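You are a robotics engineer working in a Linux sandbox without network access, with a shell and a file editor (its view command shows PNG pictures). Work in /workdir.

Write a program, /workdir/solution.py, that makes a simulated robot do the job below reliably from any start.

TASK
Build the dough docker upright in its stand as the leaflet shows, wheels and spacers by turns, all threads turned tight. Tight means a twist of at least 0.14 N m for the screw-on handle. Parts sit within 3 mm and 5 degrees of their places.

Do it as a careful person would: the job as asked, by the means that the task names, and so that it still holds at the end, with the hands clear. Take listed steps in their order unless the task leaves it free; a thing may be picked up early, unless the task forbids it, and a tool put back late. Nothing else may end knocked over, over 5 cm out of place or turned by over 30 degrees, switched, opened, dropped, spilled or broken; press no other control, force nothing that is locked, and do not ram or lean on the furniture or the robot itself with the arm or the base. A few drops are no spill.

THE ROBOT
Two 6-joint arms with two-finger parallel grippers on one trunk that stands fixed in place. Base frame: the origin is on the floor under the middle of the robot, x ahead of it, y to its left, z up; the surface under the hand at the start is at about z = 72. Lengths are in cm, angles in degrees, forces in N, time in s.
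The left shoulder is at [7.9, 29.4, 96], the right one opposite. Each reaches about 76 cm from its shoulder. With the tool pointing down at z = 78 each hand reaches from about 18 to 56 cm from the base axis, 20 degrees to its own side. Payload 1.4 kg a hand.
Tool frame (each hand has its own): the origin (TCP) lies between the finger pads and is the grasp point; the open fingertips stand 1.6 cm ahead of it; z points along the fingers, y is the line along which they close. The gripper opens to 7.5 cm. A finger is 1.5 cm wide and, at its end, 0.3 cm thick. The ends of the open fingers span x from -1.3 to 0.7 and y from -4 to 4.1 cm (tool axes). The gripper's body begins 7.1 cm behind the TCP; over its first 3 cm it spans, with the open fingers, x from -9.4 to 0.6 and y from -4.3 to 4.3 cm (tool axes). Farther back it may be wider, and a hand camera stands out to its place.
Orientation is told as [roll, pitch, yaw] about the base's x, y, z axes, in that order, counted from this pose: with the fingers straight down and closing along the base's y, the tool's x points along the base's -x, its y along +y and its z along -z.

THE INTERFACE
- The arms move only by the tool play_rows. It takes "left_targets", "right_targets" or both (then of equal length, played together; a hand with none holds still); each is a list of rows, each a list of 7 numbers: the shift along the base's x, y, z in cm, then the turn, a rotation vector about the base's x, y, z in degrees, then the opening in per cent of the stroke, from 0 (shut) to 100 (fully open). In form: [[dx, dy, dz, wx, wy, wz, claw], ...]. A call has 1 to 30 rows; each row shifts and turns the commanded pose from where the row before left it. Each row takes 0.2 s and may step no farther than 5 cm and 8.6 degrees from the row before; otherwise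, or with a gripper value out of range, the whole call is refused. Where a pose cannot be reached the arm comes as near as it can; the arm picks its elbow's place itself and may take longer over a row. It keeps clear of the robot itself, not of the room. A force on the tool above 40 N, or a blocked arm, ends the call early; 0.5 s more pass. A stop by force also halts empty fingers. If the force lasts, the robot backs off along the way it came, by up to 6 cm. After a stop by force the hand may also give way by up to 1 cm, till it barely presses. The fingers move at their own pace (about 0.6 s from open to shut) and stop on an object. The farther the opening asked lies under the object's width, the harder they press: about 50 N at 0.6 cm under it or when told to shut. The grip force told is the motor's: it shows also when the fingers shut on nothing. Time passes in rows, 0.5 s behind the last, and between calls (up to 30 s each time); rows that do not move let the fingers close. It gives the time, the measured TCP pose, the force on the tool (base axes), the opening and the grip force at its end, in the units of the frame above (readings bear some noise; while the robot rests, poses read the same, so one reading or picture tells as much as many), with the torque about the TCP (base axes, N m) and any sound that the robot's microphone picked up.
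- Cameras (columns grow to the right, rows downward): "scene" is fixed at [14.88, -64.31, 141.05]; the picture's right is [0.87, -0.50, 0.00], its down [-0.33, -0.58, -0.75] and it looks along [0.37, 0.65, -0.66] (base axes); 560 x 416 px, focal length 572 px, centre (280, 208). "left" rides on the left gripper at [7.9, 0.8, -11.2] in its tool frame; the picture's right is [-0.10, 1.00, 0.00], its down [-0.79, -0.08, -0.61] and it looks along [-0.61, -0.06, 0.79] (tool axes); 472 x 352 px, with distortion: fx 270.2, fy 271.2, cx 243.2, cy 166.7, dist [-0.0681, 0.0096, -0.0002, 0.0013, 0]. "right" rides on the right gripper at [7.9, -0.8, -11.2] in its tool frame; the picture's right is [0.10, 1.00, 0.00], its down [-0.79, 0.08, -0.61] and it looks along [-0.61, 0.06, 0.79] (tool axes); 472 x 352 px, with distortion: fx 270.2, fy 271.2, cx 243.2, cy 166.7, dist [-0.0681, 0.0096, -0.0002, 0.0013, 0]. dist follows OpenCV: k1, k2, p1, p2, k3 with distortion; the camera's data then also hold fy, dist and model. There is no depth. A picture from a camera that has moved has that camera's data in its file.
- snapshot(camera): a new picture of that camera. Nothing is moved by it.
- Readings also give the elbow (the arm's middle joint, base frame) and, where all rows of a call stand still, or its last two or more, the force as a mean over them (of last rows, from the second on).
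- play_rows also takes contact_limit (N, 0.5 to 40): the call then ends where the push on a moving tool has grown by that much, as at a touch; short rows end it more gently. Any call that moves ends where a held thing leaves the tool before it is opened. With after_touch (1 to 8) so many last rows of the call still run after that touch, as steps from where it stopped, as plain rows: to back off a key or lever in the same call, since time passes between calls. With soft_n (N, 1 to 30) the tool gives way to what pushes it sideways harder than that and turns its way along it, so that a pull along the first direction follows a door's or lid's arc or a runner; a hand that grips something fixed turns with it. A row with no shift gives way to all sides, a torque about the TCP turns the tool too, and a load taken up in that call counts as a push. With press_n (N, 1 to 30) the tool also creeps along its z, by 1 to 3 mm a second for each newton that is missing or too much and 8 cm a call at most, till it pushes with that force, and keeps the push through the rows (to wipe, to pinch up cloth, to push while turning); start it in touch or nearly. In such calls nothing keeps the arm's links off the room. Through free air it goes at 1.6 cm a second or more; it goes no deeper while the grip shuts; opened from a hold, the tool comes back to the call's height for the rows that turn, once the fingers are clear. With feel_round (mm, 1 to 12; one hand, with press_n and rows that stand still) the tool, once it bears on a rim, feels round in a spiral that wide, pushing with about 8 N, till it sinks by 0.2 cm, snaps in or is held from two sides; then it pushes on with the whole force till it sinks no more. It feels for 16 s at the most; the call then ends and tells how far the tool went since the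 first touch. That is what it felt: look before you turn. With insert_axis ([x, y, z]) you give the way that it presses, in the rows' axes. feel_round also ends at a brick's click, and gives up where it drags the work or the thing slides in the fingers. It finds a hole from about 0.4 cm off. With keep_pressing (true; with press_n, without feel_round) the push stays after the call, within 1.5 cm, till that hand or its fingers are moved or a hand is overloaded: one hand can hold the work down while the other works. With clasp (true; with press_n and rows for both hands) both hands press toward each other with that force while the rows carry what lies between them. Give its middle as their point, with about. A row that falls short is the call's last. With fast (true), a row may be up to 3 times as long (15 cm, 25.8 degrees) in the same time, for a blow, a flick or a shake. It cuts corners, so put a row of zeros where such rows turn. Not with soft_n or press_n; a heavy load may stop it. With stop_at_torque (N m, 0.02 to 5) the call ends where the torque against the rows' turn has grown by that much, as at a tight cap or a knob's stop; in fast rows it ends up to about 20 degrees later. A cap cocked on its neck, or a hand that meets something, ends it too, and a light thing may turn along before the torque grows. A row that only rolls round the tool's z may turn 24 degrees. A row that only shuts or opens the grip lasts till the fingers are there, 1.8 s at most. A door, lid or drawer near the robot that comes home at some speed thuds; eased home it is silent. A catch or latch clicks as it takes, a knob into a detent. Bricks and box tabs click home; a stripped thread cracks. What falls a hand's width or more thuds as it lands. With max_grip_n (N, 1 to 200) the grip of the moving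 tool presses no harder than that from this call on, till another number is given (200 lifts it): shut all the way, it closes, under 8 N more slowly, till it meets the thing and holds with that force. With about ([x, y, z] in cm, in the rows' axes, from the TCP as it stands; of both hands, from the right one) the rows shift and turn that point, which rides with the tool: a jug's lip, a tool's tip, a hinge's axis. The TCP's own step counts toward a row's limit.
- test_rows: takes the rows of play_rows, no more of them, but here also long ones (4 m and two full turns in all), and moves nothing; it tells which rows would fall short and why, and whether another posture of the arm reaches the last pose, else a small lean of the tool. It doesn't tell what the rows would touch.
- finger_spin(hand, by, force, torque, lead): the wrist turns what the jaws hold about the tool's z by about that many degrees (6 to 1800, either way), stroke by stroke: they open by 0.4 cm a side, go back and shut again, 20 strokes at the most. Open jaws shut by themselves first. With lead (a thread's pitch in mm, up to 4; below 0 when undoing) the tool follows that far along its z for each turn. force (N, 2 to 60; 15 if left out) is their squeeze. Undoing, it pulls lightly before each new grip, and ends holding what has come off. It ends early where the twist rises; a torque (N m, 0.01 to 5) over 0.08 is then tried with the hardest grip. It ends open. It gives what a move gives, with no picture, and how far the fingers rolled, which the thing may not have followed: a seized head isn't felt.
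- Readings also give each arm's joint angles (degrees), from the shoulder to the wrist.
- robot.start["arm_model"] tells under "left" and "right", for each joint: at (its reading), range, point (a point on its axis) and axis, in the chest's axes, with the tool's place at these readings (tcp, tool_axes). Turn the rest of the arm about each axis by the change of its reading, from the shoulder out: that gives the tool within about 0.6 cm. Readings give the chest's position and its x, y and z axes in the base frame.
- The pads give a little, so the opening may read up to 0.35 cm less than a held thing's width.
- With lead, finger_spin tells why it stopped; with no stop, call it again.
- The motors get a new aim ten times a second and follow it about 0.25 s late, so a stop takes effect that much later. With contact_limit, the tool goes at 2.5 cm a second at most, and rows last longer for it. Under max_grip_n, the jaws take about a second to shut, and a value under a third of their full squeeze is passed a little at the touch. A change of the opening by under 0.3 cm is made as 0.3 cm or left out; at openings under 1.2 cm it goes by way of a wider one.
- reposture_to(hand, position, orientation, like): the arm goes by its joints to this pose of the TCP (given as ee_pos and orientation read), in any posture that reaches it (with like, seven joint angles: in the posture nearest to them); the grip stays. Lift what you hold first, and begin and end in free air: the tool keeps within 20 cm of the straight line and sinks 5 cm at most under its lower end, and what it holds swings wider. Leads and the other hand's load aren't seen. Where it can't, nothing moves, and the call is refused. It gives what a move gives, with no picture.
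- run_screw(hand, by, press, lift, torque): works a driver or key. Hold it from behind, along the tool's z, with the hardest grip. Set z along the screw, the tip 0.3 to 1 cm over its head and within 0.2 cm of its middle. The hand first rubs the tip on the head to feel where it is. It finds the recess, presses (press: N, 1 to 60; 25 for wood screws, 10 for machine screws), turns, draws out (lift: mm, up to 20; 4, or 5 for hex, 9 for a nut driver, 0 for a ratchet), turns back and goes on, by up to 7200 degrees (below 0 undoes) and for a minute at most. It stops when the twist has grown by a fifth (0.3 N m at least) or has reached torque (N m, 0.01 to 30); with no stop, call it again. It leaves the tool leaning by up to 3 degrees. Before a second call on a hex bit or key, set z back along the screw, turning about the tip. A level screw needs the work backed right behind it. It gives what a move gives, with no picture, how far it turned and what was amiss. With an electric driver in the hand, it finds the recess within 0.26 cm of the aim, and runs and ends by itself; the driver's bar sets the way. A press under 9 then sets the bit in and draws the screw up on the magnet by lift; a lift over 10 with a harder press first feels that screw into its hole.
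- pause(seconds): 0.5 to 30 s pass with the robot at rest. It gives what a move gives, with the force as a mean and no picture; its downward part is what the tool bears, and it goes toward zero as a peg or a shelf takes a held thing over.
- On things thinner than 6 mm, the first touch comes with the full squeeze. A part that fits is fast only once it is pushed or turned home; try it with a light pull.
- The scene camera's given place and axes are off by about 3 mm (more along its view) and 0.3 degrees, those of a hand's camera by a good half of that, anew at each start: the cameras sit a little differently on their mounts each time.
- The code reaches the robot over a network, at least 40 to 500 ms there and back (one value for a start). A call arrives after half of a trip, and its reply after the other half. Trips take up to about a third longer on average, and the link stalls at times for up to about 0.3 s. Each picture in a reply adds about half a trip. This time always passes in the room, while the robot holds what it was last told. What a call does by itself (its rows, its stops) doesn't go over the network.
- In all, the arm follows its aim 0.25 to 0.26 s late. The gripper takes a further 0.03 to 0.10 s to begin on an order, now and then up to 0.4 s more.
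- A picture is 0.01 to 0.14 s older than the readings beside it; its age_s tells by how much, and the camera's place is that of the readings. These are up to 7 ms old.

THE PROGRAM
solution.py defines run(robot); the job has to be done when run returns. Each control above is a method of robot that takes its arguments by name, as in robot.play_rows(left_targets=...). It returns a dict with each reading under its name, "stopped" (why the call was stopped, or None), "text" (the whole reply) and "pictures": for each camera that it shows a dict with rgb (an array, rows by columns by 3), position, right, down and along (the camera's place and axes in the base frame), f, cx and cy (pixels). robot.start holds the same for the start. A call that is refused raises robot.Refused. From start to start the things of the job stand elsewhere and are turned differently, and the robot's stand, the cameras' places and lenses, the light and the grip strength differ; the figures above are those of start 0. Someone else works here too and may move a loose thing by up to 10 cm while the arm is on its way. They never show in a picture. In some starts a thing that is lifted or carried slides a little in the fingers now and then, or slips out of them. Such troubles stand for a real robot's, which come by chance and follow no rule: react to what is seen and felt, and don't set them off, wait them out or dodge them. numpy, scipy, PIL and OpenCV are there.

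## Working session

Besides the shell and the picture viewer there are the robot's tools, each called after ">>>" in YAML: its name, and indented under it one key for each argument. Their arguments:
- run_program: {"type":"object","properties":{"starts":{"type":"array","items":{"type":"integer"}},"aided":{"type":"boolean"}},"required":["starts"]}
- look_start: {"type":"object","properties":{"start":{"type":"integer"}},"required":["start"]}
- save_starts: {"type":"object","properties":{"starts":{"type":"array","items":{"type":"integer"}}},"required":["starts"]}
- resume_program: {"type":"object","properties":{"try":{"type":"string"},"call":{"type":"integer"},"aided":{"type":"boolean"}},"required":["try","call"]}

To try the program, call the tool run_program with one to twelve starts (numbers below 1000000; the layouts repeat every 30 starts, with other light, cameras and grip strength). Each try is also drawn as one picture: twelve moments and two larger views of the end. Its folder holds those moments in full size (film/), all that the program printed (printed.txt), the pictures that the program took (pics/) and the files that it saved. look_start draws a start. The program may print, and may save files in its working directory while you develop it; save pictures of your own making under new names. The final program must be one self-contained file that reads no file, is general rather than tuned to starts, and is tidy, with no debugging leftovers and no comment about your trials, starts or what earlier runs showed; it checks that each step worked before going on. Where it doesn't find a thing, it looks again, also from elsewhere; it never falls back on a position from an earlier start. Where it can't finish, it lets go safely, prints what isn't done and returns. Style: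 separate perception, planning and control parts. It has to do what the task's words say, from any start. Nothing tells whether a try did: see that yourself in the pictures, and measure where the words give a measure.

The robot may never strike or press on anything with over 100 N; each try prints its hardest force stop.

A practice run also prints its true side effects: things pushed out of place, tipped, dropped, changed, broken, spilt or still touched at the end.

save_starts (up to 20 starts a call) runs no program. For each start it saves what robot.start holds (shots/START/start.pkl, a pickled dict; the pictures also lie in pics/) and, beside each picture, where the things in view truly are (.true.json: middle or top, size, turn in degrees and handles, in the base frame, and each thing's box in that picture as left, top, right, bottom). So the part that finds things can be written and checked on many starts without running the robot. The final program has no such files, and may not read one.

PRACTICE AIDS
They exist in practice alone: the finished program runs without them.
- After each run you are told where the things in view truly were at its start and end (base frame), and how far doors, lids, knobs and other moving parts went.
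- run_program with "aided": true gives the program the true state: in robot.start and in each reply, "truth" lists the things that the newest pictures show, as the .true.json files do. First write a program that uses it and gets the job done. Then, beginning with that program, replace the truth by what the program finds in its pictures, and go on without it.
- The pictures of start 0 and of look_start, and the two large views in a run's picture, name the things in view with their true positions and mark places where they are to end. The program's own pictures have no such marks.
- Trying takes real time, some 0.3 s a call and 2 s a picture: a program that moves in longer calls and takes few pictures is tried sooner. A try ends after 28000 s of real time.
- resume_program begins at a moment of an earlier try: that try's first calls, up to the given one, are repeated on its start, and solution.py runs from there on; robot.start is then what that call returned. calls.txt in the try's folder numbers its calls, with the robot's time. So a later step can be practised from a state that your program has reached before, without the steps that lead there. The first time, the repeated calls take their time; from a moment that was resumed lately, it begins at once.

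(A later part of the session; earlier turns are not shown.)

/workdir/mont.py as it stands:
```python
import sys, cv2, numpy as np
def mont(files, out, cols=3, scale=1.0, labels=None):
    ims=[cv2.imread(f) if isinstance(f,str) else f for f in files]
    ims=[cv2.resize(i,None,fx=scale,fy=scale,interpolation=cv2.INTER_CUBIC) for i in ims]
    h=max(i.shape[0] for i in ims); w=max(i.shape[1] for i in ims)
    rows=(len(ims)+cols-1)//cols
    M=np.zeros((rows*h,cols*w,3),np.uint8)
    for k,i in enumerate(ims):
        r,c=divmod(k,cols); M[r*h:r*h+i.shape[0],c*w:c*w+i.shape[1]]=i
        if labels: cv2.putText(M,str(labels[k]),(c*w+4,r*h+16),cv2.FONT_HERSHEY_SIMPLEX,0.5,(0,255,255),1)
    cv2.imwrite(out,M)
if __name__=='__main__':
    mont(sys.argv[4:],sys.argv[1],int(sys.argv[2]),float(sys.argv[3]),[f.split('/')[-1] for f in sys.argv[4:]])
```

```bash
cd /workdir; head -5 runs/005_start3/printed.txt | cut -c1-250; ls runs/005_start3/pics/*.png; python3 -c "
from mont import *
import pickle
L=pickle.load(open('runs/005_start3/log.pkl','rb'))
ims=[];lab=[]
for tag,r in L[1:]:
    for c,p in r['pictures'].items(): ims.append(p['rgb'][:,:,::-1].copy());lab.append(tag)
mont(ims[:9],'v/a.png',3,1.3,lab[:9]); mont(ims[9:],'v/b.png',3,1.3,lab[9:])
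for tag,r in L[1:]:
    if tag in('s1',) and not r['pictures']: print(r['text'][:900])
import glob,json
for s in range(30):
  for c in ['scene','left','right']:
    for t in json.load(open(f'shots/{s}/pics/000_{c}.true.json'))['things']:
      if (t['name']=='spiked wheel' and (t['centre'][2]!=73.9 or t['tilt'])) or (t['name']=='red spacer' and (t['centre'][2]!=73.5 or t['tilt'])) or (t['name']=='screw-on handle' and (t['centre'][2]!=74.2 or t['tilt']!=90)): print(s,c,t)
"
```

```text
w1 left t 1.6 p [37.7  18.23 90.59] ep [ 0.   -0.17  0.59] eR [ 0.2 -0.7  0.4] F [-1.8, 0.0, 1.0] T [0.06, 0.09, 0.03] w 7.5 0.1 q [18.2, 24.7, 0.0, 91.1, 63.5, 90.5, 18.6] 
w2 left t 3.7 p [38.02 18.15 79.16] ep [ 0.32 -0.25  0.16] eR [ 0.6 -1.  -0.3] F [-7.1, 0.2, 0.5] T [0.04, -0.11, 0.0] w 7.5 0.1 q [15.3, 63.9, 0.0, 62.1, 82.3, 83.3, 13.4] 
w3 left t 5.8 p [33.04 18.46 81.71] ep [ 0.04  0.06 -0.29] eR [-0.4  0.8 -0.1] F [3.6, -1.6, -1.0] T [-0.04, 0.12, -0.06] w 7.5 0.0 q [19.8, 24.6, 0.0, 113.8, 42.2, 89.4, 19.7] 
s0 left t 8.4 p [35.02 -0.21 90.29] ep [ 0.02 -0.01  0.29] eR [-0.6 -0.1  0.8] F [-6.4, 6.4, -1.9] T [-0.04, -0.05, 0.01] w 7.5 0.1 q [45.4, 45.4, 0.0, 58.7, 75.3, 89.6, 6.1] 
s1 left t 9.8 p [35.86 -0.23 87.03] ep [-2.04 -0.03  6.03] eR [-10.7 -13.   -0.1] F [0.6, -1.4, 0.5] T [0.03, -0.03, 0.04] w 7.5 0.0 q [44.7, 61.0, 0.0, 39.6, 87.6, 89.5, 4.7] 
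runs/005_start3/pics/000_left.png
runs/005_start3/pics/000_right.png
runs/005_start3/pics/000_scene.png
runs/005_start3/pics/002_left.png
runs/005_start3/pics/004_left.png
runs/005_start3/pics/007_left.png
runs/005_start3/pics/009_left.png
runs/005_start3/pics/011_left.png
runs/005_start3/pics/014_left.png
runs/005_start3/pics/016_left.png
runs/005_start3/pics/018_right.png
runs/005_start3/pics/021_right.png
runs/005_start3/pics/023_right.png
runs/005_start3/pics/026_right.png
runs/005_start3/pics/029_right.png
runs/005_start3/pics/031_right.png
runs/005_start3/pics/033_right.png
runs/005_start3/pics/036_right.png
runs/005_start3/pics/038_right.png
runs/005_start3/pics/041_right.png
runs/005_start3/pics/043_right.png
time_s: 9.8
left_ee_pos: [35.86, -0.23, 87.03]
left_orientation: [0.2, 8.2, -40.0]
left_contact_force: [0.6, -1.4, 0.5]
left_wrist_torque: [0.03, -0.03, 0.04]
left_width: 7.5
left_grasp_force: 0.0
left_joint angles: [44.7, 61.0, 0.0, 39.6, 87.6, 89.5, 4.7]
left_elbow: [23.79, 12.3, 108.79]
left hand out of reach, approached as far as the arm can: row 2 (row 2: joint 4 at its end (1 is at the shoulder); short by 1.1 cm and 4.0 degrees)
right_ee_pos: [34.57, -19.31, 94.35]
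right_orientation: [0.9, -0.6, 0.0]
right_contact_force: [-0.3, -0.6, 0.0]
right_wrist_torque: [0.0, 0.0, 0.02]
right_width: 7.5
right_grasp_force: 0.1
right_joint angles: [17.6, 15.9, 0.0, 94.6, 68.6, 89.3, 17.6]
right_elbow: [14.81, -27.21, 121.39]
left joints allow a turn about the tool's z of: [10.0, -110.0]
chest position: [0.01, 0.0, 96.01]
chest axes: [[1.0, 0.0, 0.0], [0.0, 1.0, 0.0], [0.0, 0.0, 1.0]]
3 scene {'name': 'spiked wheel', 'centre': [28.9, 14.2, 73.5], 'size': [5.5, 5.5, 1.8], 'yaw': 105.0, 'tilt': 20, 'foot_top_z': [71.5, 75.5], 'box': [190, 204, 212, 225]}
3 left {'name': 'spiked wheel', 'centre': [28.9, 14.2, 73.5], 'size': [5.5, 5.5, 1.8], 'yaw': 105.0, 'tilt': 20, 'foot_top_z': [71.5, 75.5], 'box': [292, -21, 348, 39]}
3 right {'name': 'spiked wheel', 'centre': [28.9, 14.2, 73.5], 'size': [5.5, 5.5, 1.8], 'yaw': 105.0, 'tilt': 20, 'foot_top_z': [71.5, 75.5]}
8 scene {'name': 'spiked wheel', 'centre': [29.0, 14.5, 73.6], 'size': [5.5, 5.5, 1.8], 'yaw': 91.0, 'tilt': 21, 'foot_top_z': [71.7, 75.4], 'box': [260, 264, 284, 284]}
8 left {'name': 'spiked wheel', 'centre': [29.0, 14.5, 73.6], 'size': [5.5, 5.5, 1.8], 'yaw': 91.0, 'tilt': 21, 'foot_top_z': [71.7, 75.4], 'box': [247, -9, 299, 48]}
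8 right {'name': 'spiked wheel', 'centre': [29.0, 14.5, 73.6], 'size': [5.5, 5.5, 1.8], 'yaw': 91.0, 'tilt': 21, 'foot_top_z': [71.7, 75.4], 'box': [436, 50, 485, 94]}
9 scene {'name': 'spiked wheel', 'centre': [40.5, 19.4, 73.6], 'size': [5.5, 5.5, 1.8], 'yaw': -25.0, 'tilt': 21, 'foot_top_z': [71.4, 75.7], 'box': [223, 135, 248, 160]}
9 left {'name': 'spiked wheel', 'centre': [40.5, 19.4, 73.6], 'size': [5.5, 5.5, 1.8], 'yaw': -25.0, 'tilt': 21, 'foot_top_z': [71.4, 75.7], 'box': [303, 113, 338, 141]}
9 right {'name': 'spiked wheel', 'centre': [40.5, 19.4, 73.6], 'size': [5.5, 5.5, 1.8], 'yaw': -25.0, 'tilt': 21, 'foot_top_z': [71.4, 75.7], 'box': [464, 95, 502, 134]}
10 scene {'name': 'spiked wheel', 'centre': [51.7, 30.2, 73.5], 'size': [5.5, 5.5, 1.8], 'yaw': 164.0, 'tilt': 20, 'foot_top_z': [71.5, 75.5], 'box': [279, 157, 301, 170]}
10 left {'name': 'spiked wheel', 'centre': [51.7, 30.2, 73.5], 'size': [5.5, 5.5, 1.8], 'yaw': 164.0, 'tilt': 20, 'foot_top_z': [71.5, 75.5], 'box': [401, 177, 438, 197]}
10 right {'name': 'spiked wheel', 'centre': [51.7, 30.2, 73.5], 'size': [5.5, 5.5, 1.8], 'yaw': 164.0, 'tilt': 20, 'foot_top_z': [71.5, 75.5]}
12 scene {'name': 'screw-on handle', 'centre': [45.6, -13.3, 74.2], 'size': [2.4, 2.4, 7.4], 'yaw': 92.0, 'tilt': 103, 'foot_top_z': [71.9, 76.4], 'box': [299, 249, 316, 283]}
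12 left {'name': 'screw-on handle', 'centre': [45.6, -13.3, 74.2], 'size': [2.4, 2.4, 7.4], 'yaw': 92.0, 'tilt': 103, 'foot_top_z': [71.9, 76.4], 'box': [-7, 117, 59, 154]}
12 right {'name': 'screw-on handle', 'centre': [45.6, -13.3, 74.2], 'size': [2.4, 2.4, 7.4], 'yaw': 92.0, 'tilt': 103, 'foot_top_z': [71.9, 76.4], 'box': [240, 130, 280, 165]}
14 scene {'name': 'spiked wheel', 'centre': [26.9, 14.4, 73.5], 'size': [5.5, 5.5, 1.8], 'yaw': 104.0, 'tilt': 21, 'foot_top_z': [71.5, 75.5], 'box': [142, 176, 171, 203]}
14 scene {'name': 'spiked wheel', 'centre': [52.5, 39.5, 73.6], 'size': [5.5, 5.5, 1.8], 'yaw': -94.0, 'tilt': 22, 'foot_top_z': [71.6, 75.5], 'box': [222, 99, 244, 114]}
14 left {'name': 'spiked wheel', 'centre': [26.9, 14.4, 73.5], 'size': [5.5, 5.5, 1.8], 'yaw': 104.0, 'tilt': 21, 'foot_top_z': [71.5, 75.5], 'box': [259, -31, 315, 17]}
14 left {'name': 'spiked wheel', 'centre': [52.5, 39.5, 73.6], 'size': [5.5, 5.5, 1.8], 'yaw': -94.0, 'tilt': 22, 'foot_top_z': [71.6, 75.5], 'box': [435, 153, 477, 177]}
14 right {'name': 'spiked wheel', 'centre': [26.9, 14.4, 73.5], 'size': [5.5, 5.5, 1.8], 'yaw': 104.0, 'tilt': 21, 'foot_top_z': [71.5, 75.5]}
14 right {'name': 'spiked wheel', 'centre': [52.5, 39.5, 73.6], 'size': [5.5, 5.5, 1.8], 'yaw': -94.0, 'tilt': 22, 'foot_top_z': [71.6, 75.5]}
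15 scene {'name': 'spiked wheel', 'centre': [30.0, 9.1, 73.5], 'size': [5.5, 5.5, 1.8], 'yaw': -126.0, 'tilt': 19, 'foot_top_z': [71.4, 75.6], 'box': [167, 205, 184, 229]}
15 scene {'name': 'spiked wheel', 'centre': [44.2, 9.7, 73.6], 'size': [5.5, 5.5, 1.8], 'yaw': 131.0, 'tilt': 21, 'foot_top_z': [71.4, 75.8], 'box': [215, 181, 240, 203]}
15 left {'name': 'spiked wheel', 'centre': [30.0, 9.1, 73.5], 'size': [5.5, 5.5, 1.8], 'yaw': -126.0, 'tilt': 19, 'foot_top_z': [71.4, 75.6], 'box': [237, 38, 278, 80]}
15 left {'name': 'spiked wheel', 'centre': [44.2, 9.7, 73.6], 'size': [5.5, 5.5, 1.8], 'yaw': 131.0, 'tilt': 21, 'foot_top_z': [71.4, 75.8], 'box': [249, 130, 282, 160]}
15 right {'name': 'spiked wheel', 'centre': [30.0, 9.1, 73.5], 'size': [5.5, 5.5, 1.8], 'yaw': -126.0, 'tilt': 19, 'foot_top_z': [71.4, 75.6], 'box': [492, 40, 500, 66]}
15 right {'name': 'spiked wheel', 'centre': [44.2, 9.7, 73.6], 'size': [5.5, 5.5, 1.8], 'yaw': 131.0, 'tilt': 21, 'foot_top_z': [71.4, 75.8], 'box': [440, 125, 485, 160]}
16 scene {'name': 'spiked wheel', 'centre': [50.2, 31.8, 73.5], 'size': [5.5, 5.5, 1.8], 'yaw': -78.0, 'tilt': 19, 'foot_top_z': [71.6, 75.3], 'box': [198, 198, 222, 210]}
16 left {'name': 'spiked wheel', 'centre': [50.2, 31.8, 73.5], 'size': [5.5, 5.5, 1.8], 'yaw': -78.0, 'tilt': 19, 'foot_top_z': [71.6, 75.3], 'box': [374, 162, 407, 184]}
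16 right {'name': 'spiked wheel', 'centre': [50.2, 31.8, 73.5], 'size': [5.5, 5.5, 1.8], 'yaw': -78.0, 'tilt': 19, 'foot_top_z': [71.6, 75.3]}
17 scene {'name': 'spiked wheel', 'centre': [44.3, 18.6, 73.6], 'size': [5.5, 5.5, 1.8], 'yaw': -118.0, 'tilt': 21, 'foot_top_z': [71.4, 75.8], 'box': [249, 154, 275, 177]}
17 left {'name': 'spiked wheel', 'centre': [44.3, 18.6, 73.6], 'size': [5.5, 5.5, 1.8], 'yaw': -118.0, 'tilt': 21, 'foot_top_z': [71.4, 75.8], 'box': [313, 108, 356, 146]}
17 right {'name': 'spiked wheel', 'centre': [44.3, 18.6, 73.6], 'size': [5.5, 5.5, 1.8], 'yaw': -118.0, 'tilt': 21, 'foot_top_z': [71.4, 75.8], 'box': [408, 146, 440, 176]}
18 scene {'name': 'spiked wheel', 'centre': [39.9, 9.3, 73.5], 'size': [5.5, 5.5, 1.8], 'yaw': -8.0, 'tilt': 20, 'foot_top_z': [71.6, 75.5], 'box': [232, 169, 249, 185]}
18 left {'name': 'spiked wheel', 'centre': [39.9, 9.3, 73.5], 'size': [5.5, 5.5, 1.8], 'yaw': -8.0, 'tilt': 20, 'foot_top_z': [71.6, 75.5], 'box': [246, 79, 290, 124]}
18 right {'name': 'spiked wheel', 'centre': [39.9, 9.3, 73.5], 'size': [5.5, 5.5, 1.8], 'yaw': -8.0, 'tilt': 20, 'foot_top_z': [71.6, 75.5], 'box': [472, 87, 502, 129]}
20 scene {'name': 'spiked wheel', 'centre': [37.1, 9.1, 73.5], 'size': [5.5, 5.5, 1.8], 'yaw': 115.0, 'tilt': 19, 'foot_top_z': [71.4, 75.5], 'box': [203, 240, 225, 262]}
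20 scene {'name': 'spiked wheel', 'centre': [62.4, 29.9, 73.6], 'size': [5.5, 5.5, 1.8], 'yaw': 60.0, 'tilt': 22, 'foot_top_z': [71.3, 75.9], 'box': [191, 129, 211, 145]}
20 scene {'name': 'spiked wheel', 'centre': [49.1, 10.0, 73.7], 'size': [5.5, 5.5, 1.8], 'yaw': 50.0, 'tilt': 26, 'foot_top_z': [71.3, 76.2], 'box': [226, 199, 248, 220]}
20 left {'name': 'spiked wheel', 'centre': [37.1, 9.1, 73.5], 'size': [5.5, 5.5, 1.8], 'yaw': 115.0, 'tilt': 19, 'foot_top_z': [71.4, 75.5]}
20 left {'name': 'spiked wheel', 'centre': [62.4, 29.9, 73.6], 'size': [5.5, 5.5, 1.8], 'yaw': 60.0, 'tilt': 22, 'foot_top_z': [71.3, 75.9]}
20 left {'name': 'spiked wheel', 'centre': [49.1, 10.0, 73.7], 'size': [5.5, 5.5, 1.8], 'yaw': 50.0, 'tilt': 26, 'foot_top_z': [71.3, 76.2], 'box': [2, 137, 37, 170]}
20 right {'name': 'spiked wheel', 'centre': [37.1, 9.1, 73.5], 'size': [5.5, 5.5, 1.8], 'yaw': 115.0, 'tilt': 19, 'foot_top_z': [71.4, 75.5], 'box': [459, 70, 502, 114]}
20 right {'name': 'spiked wheel', 'centre': [62.4, 29.9, 73.6], 'size': [5.5, 5.5, 1.8], 'yaw': 60.0, 'tilt': 22, 'foot_top_z': [71.3, 75.9], 'box': [475, 215, 502, 229]}
20 right {'name': 'spiked wheel', 'centre': [49.1, 10.0, 73.7], 'size': [5.5, 5.5, 1.8], 'yaw': 50.0, 'tilt': 26, 'foot_top_z': [71.3, 76.2], 'box': [423, 148, 464, 180]}
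21 scene {'name': 'spiked wheel', 'centre': [52.8, 40.7, 73.5], 'size': [5.5, 5.5, 1.8], 'yaw': -42.0, 'tilt': 19, 'foot_top_z': [71.4, 75.6], 'box': [95, 145, 111, 167]}
21 left {'name': 'spiked wheel', 'centre': [52.8, 40.7, 73.5], 'size': [5.5, 5.5, 1.8], 'yaw': -42.0, 'tilt': 19, 'foot_top_z': [71.4, 75.6], 'box': [354, 134, 395, 164]}
21 right {'name': 'spiked wheel', 'centre': [52.8, 40.7, 73.5], 'size': [5.5, 5.5, 1.8], 'yaw': -42.0, 'tilt': 19, 'foot_top_z': [71.4, 75.6]}
24 scene {'name': 'spiked wheel', 'centre': [35.5, 9.2, 73.5], 'size': [5.5, 5.5, 1.8], 'yaw': 3.0, 'tilt': 20, 'foot_top_z': [71.7, 75.3], 'box': [252, 298, 276, 320]}
24 scene {'name': 'spiked wheel', 'centre': [45.3, 9.2, 73.5], 'size': [5.5, 5.5, 1.8], 'yaw': 159.0, 'tilt': 20, 'foot_top_z': [71.5, 75.6], 'box': [219, 276, 243, 297]}
24 left {'name': 'spiked wheel', 'centre': [35.5, 9.2, 73.5], 'size': [5.5, 5.5, 1.8], 'yaw': 3.0, 'tilt': 20, 'foot_top_z': [71.7, 75.3], 'box': [253, 96, 296, 139]}
24 left {'name': 'spiked wheel', 'centre': [45.3, 9.2, 73.5], 'size': [5.5, 5.5, 1.8], 'yaw': 159.0, 'tilt': 20, 'foot_top_z': [71.5, 75.6], 'box': [254, 160, 290, 194]}
24 right {'name': 'spiked wheel', 'centre': [35.5, 9.2, 73.5], 'size': [5.5, 5.5, 1.8], 'yaw': 3.0, 'tilt': 20, 'foot_top_z': [71.7, 75.3], 'box': [426, 72, 467, 107]}
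24 right {'name': 'spiked wheel', 'centre': [45.3, 9.2, 73.5], 'size': [5.5, 5.5, 1.8], 'yaw': 159.0, 'tilt': 20, 'foot_top_z': [71.5, 75.6], 'box': [400, 123, 434, 152]}
25 scene {'name': 'spiked wheel', 'centre': [28.1, 19.7, 73.5], 'size': [5.5, 5.5, 1.8], 'yaw': 14.0, 'tilt': 19, 'foot_top_z': [71.5, 75.5], 'box': [165, 254, 188, 277]}
25 scene {'name': 'spiked wheel', 'centre': [56.2, 37.8, 73.6], 'size': [5.5, 5.5, 1.8], 'yaw': 69.0, 'tilt': 21, 'foot_top_z': [71.5, 75.7]}
25 left {'name': 'spiked wheel', 'centre': [28.1, 19.7, 73.5], 'size': [5.5, 5.5, 1.8], 'yaw': 14.0, 'tilt': 19, 'foot_top_z': [71.5, 75.5], 'box': [241, -31, 293, -5]}
25 left {'name': 'spiked wheel', 'centre': [56.2, 37.8, 73.6], 'size': [5.5, 5.5, 1.8], 'yaw': 69.0, 'tilt': 21, 'foot_top_z': [71.5, 75.7], 'box': [377, 166, 405, 185]}
25 right {'name': 'spiked wheel', 'centre': [28.1, 19.7, 73.5], 'size': [5.5, 5.5, 1.8], 'yaw': 14.0, 'tilt': 19, 'foot_top_z': [71.5, 75.5]}
25 right {'name': 'spiked wheel', 'centre': [56.2, 37.8, 73.6], 'size': [5.5, 5.5, 1.8], 'yaw': 69.0, 'tilt': 21, 'foot_top_z': [71.5, 75.7]}
26 scene {'name': 'spiked wheel', 'centre': [57.9, 33.8, 73.5], 'size': [5.5, 5.5, 1.8], 'yaw': -74.0, 'tilt': 19, 'foot_top_z': [71.5, 75.4], 'box': [233, 171, 256, 182]}
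26 left {'name': 'spiked wheel', 'centre': [57.9, 33.8, 73.5], 'size': [5.5, 5.5, 1.8], 'yaw': -74.0, 'tilt': 19, 'foot_top_z': [71.5, 75.4], 'box': [409, 198, 425, 213]}
26 right {'name': 'spiked wheel', 'centre': [57.9, 33.8, 73.5], 'size': [5.5, 5.5, 1.8], 'yaw': -74.0, 'tilt': 19, 'foot_top_z': [71.5, 75.4], 'box': [480, 196, 500, 211]}
27 scene {'name': 'red spacer', 'centre': [28.9, -22.5, 73.1], 'size': [2.4, 2.4, 1.0], 'yaw': 15.0, 'tilt': 45, 'foot_top_z': [71.7, 74.6], 'box': [347, 262, 357, 273]}
27 left {'name': 'red spacer', 'centre': [28.9, -22.5, 73.1], 'size': [2.4, 2.4, 1.0], 'yaw': 15.0, 'tilt': 45, 'foot_top_z': [71.7, 74.6], 'box': [11, 68, 37, 90]}
27 right {'name': 'red spacer', 'centre': [28.9, -22.5, 73.1], 'size': [2.4, 2.4, 1.0], 'yaw': 15.0, 'tilt': 45, 'foot_top_z': [71.7, 74.6], 'box': [268, 28, 289, 53]}
29 scene {'name': 'red spacer', 'centre': [42.7, -16.3, 73.1], 'size': [2.4, 2.4, 1.0], 'yaw': -122.0, 'tilt': 40, 'foot_top_z': [71.7, 74.5], 'box': [337, 251, 347, 262]}
29 left {'name': 'red spacer', 'centre': [42.7, -16.3, 73.1], 'size': [2.4, 2.4, 1.0], 'yaw': -122.0, 'tilt': 40, 'foot_top_z': [71.7, 74.5]}
29 right {'name': 'red spacer', 'centre': [42.7, -16.3, 73.1], 'size': [2.4, 2.4, 1.0], 'yaw': -122.0, 'tilt': 40, 'foot_top_z': [71.7, 74.5], 'box': [412, 166, 426, 179]}
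```

View /workdir/v/a.png

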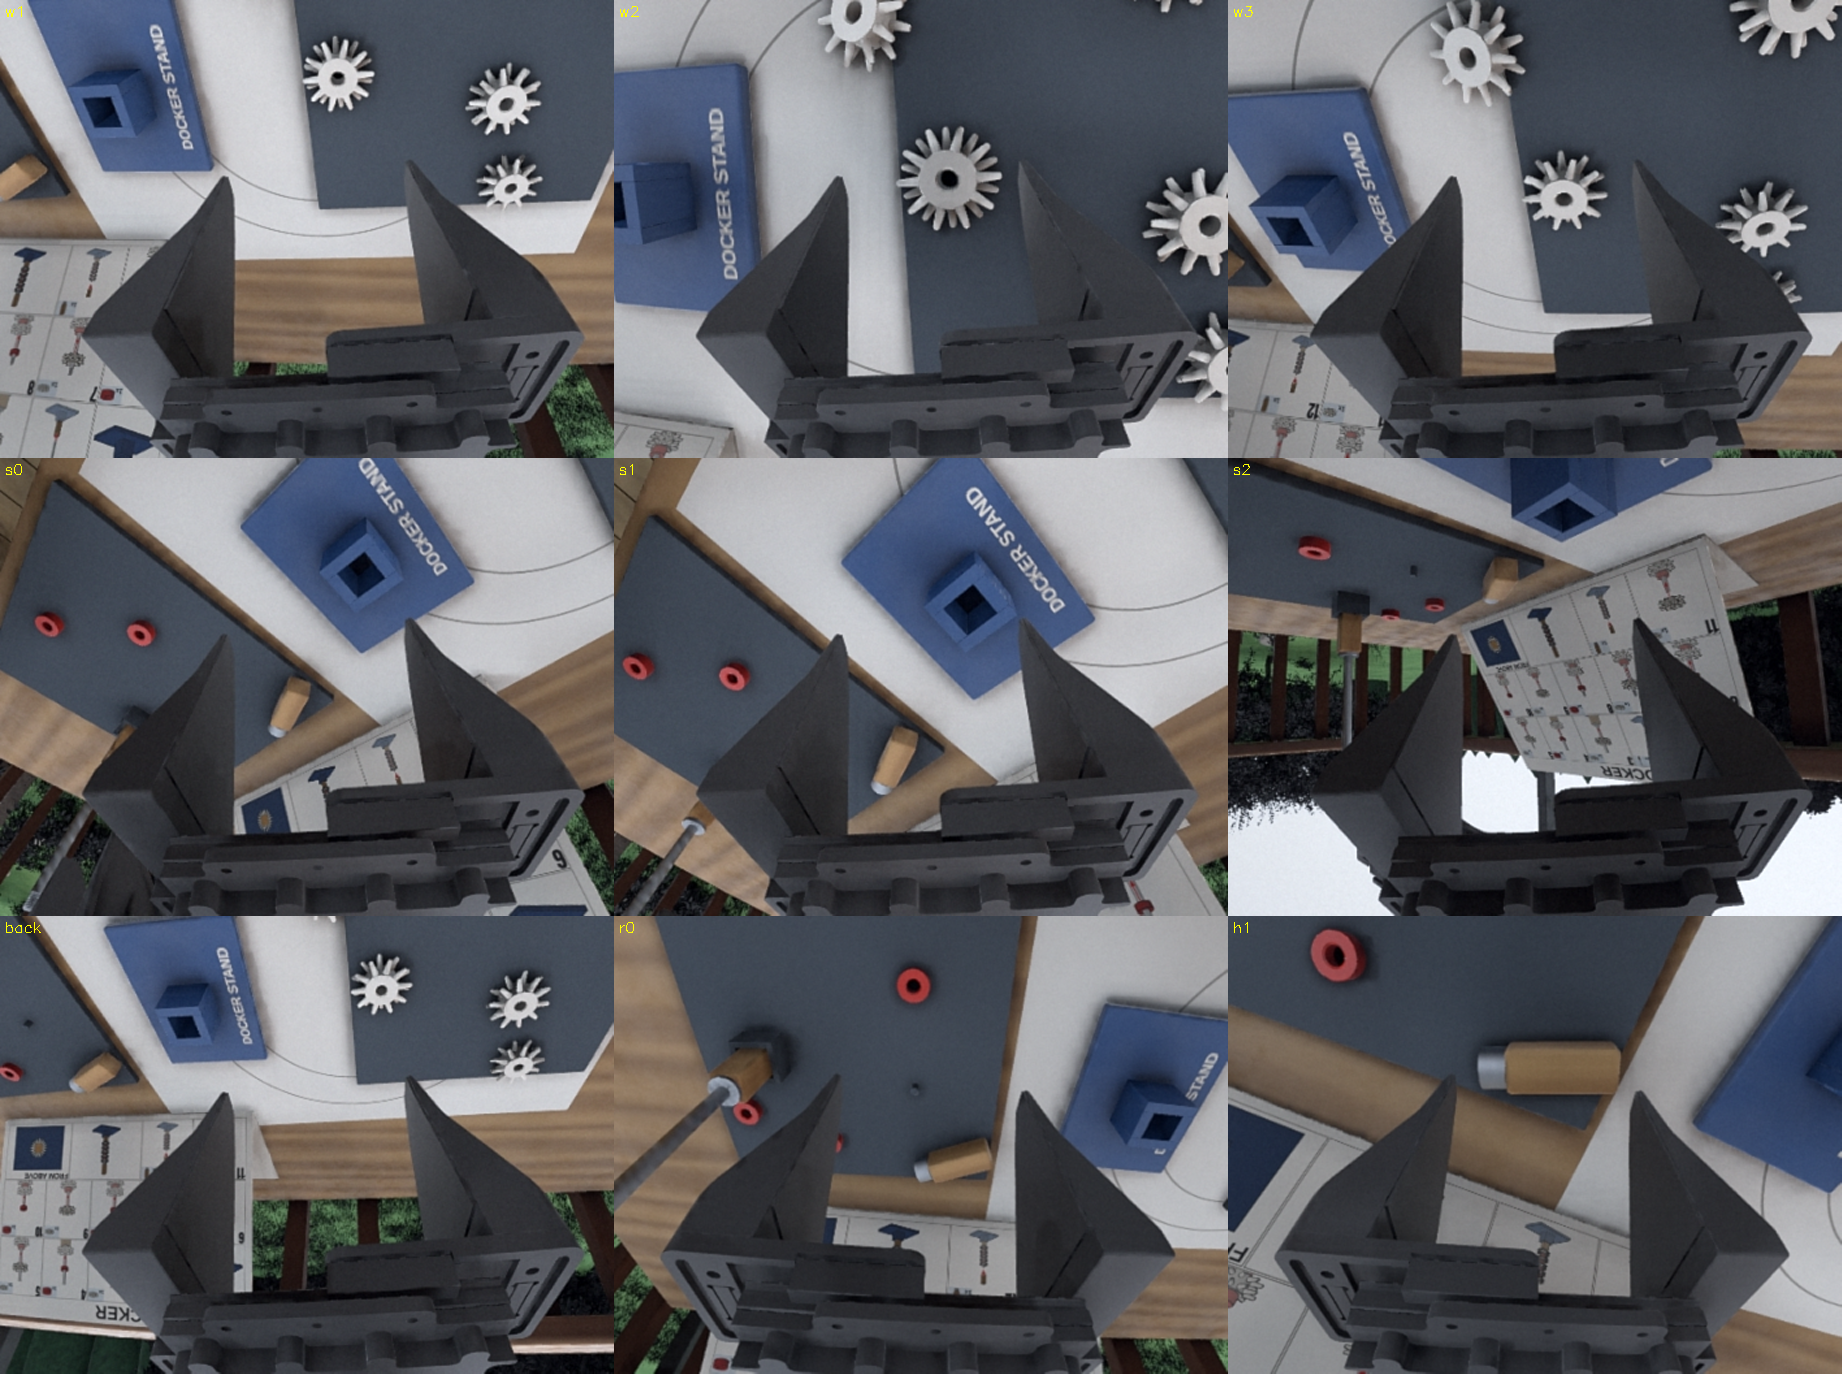

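View /workdir/v/b.png

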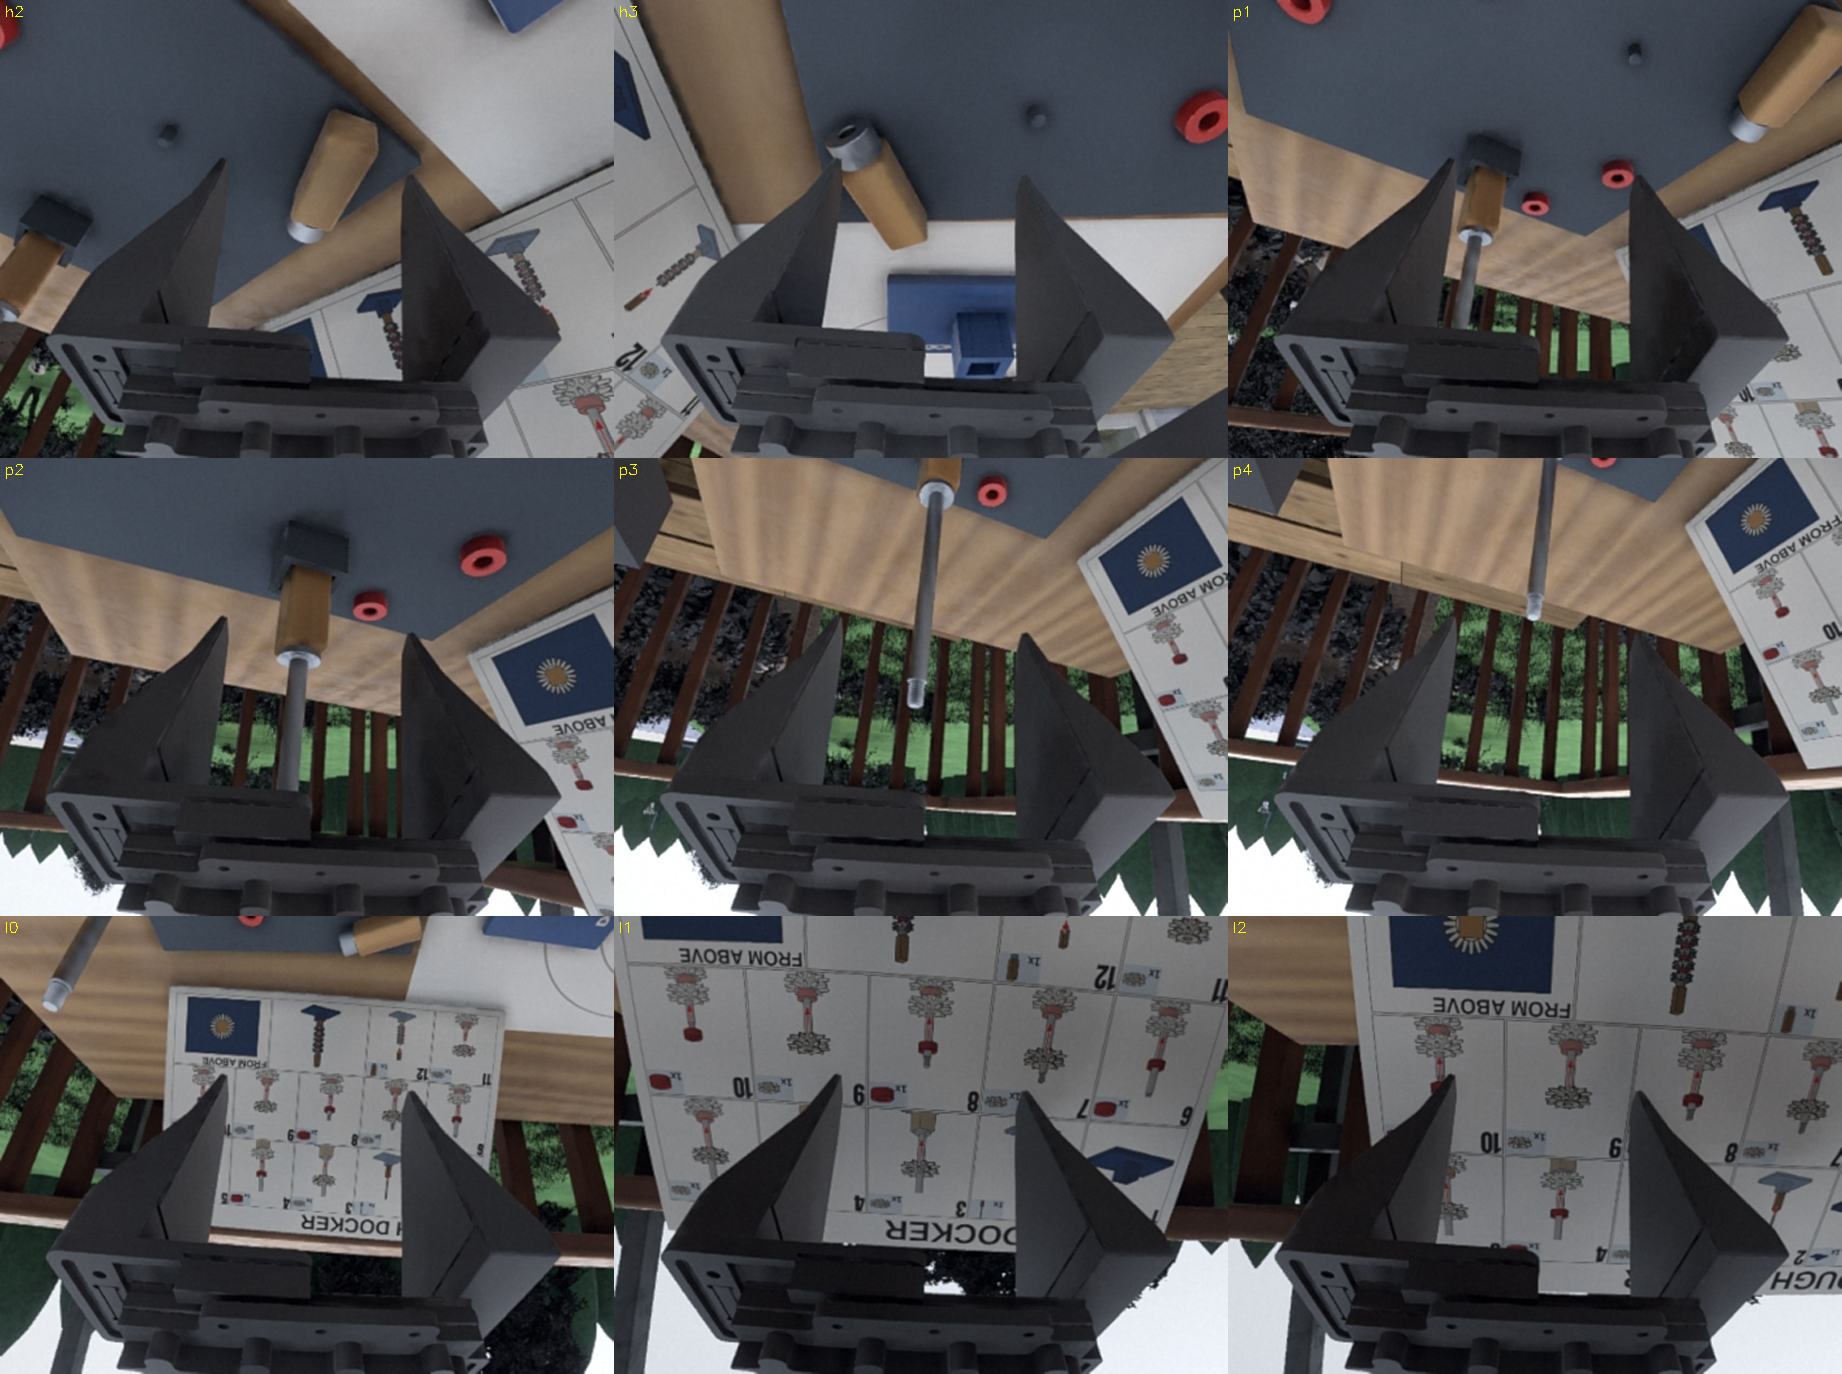

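```bash
cd /workdir; python3 -c "
from mont import *
import pickle
L=pickle.load(open('runs/005_start3/log.pkl','rb'))
P={tag:p['rgb'][:,:,::-1].copy() for tag,r in L[1:] for c,p in r['pictures'].items()}
def crop(t,x,y,s): return cv2.resize(P[t][max(0,y-s):y+s,x-s:x+s],(440,440),interpolation=cv2.INTER_CUBIC)
mont([crop('w2',258,137,48),crop('w3',186,44,44),crop('s1',272,110,48),crop('h1',245,116,60),crop('h3',190,125,40),crop('p2',232,135,40),crop('p3',232,180,20),crop('l0',46,55,24)],'v/a.png',4,1)
"
```

```text
(no output)
```

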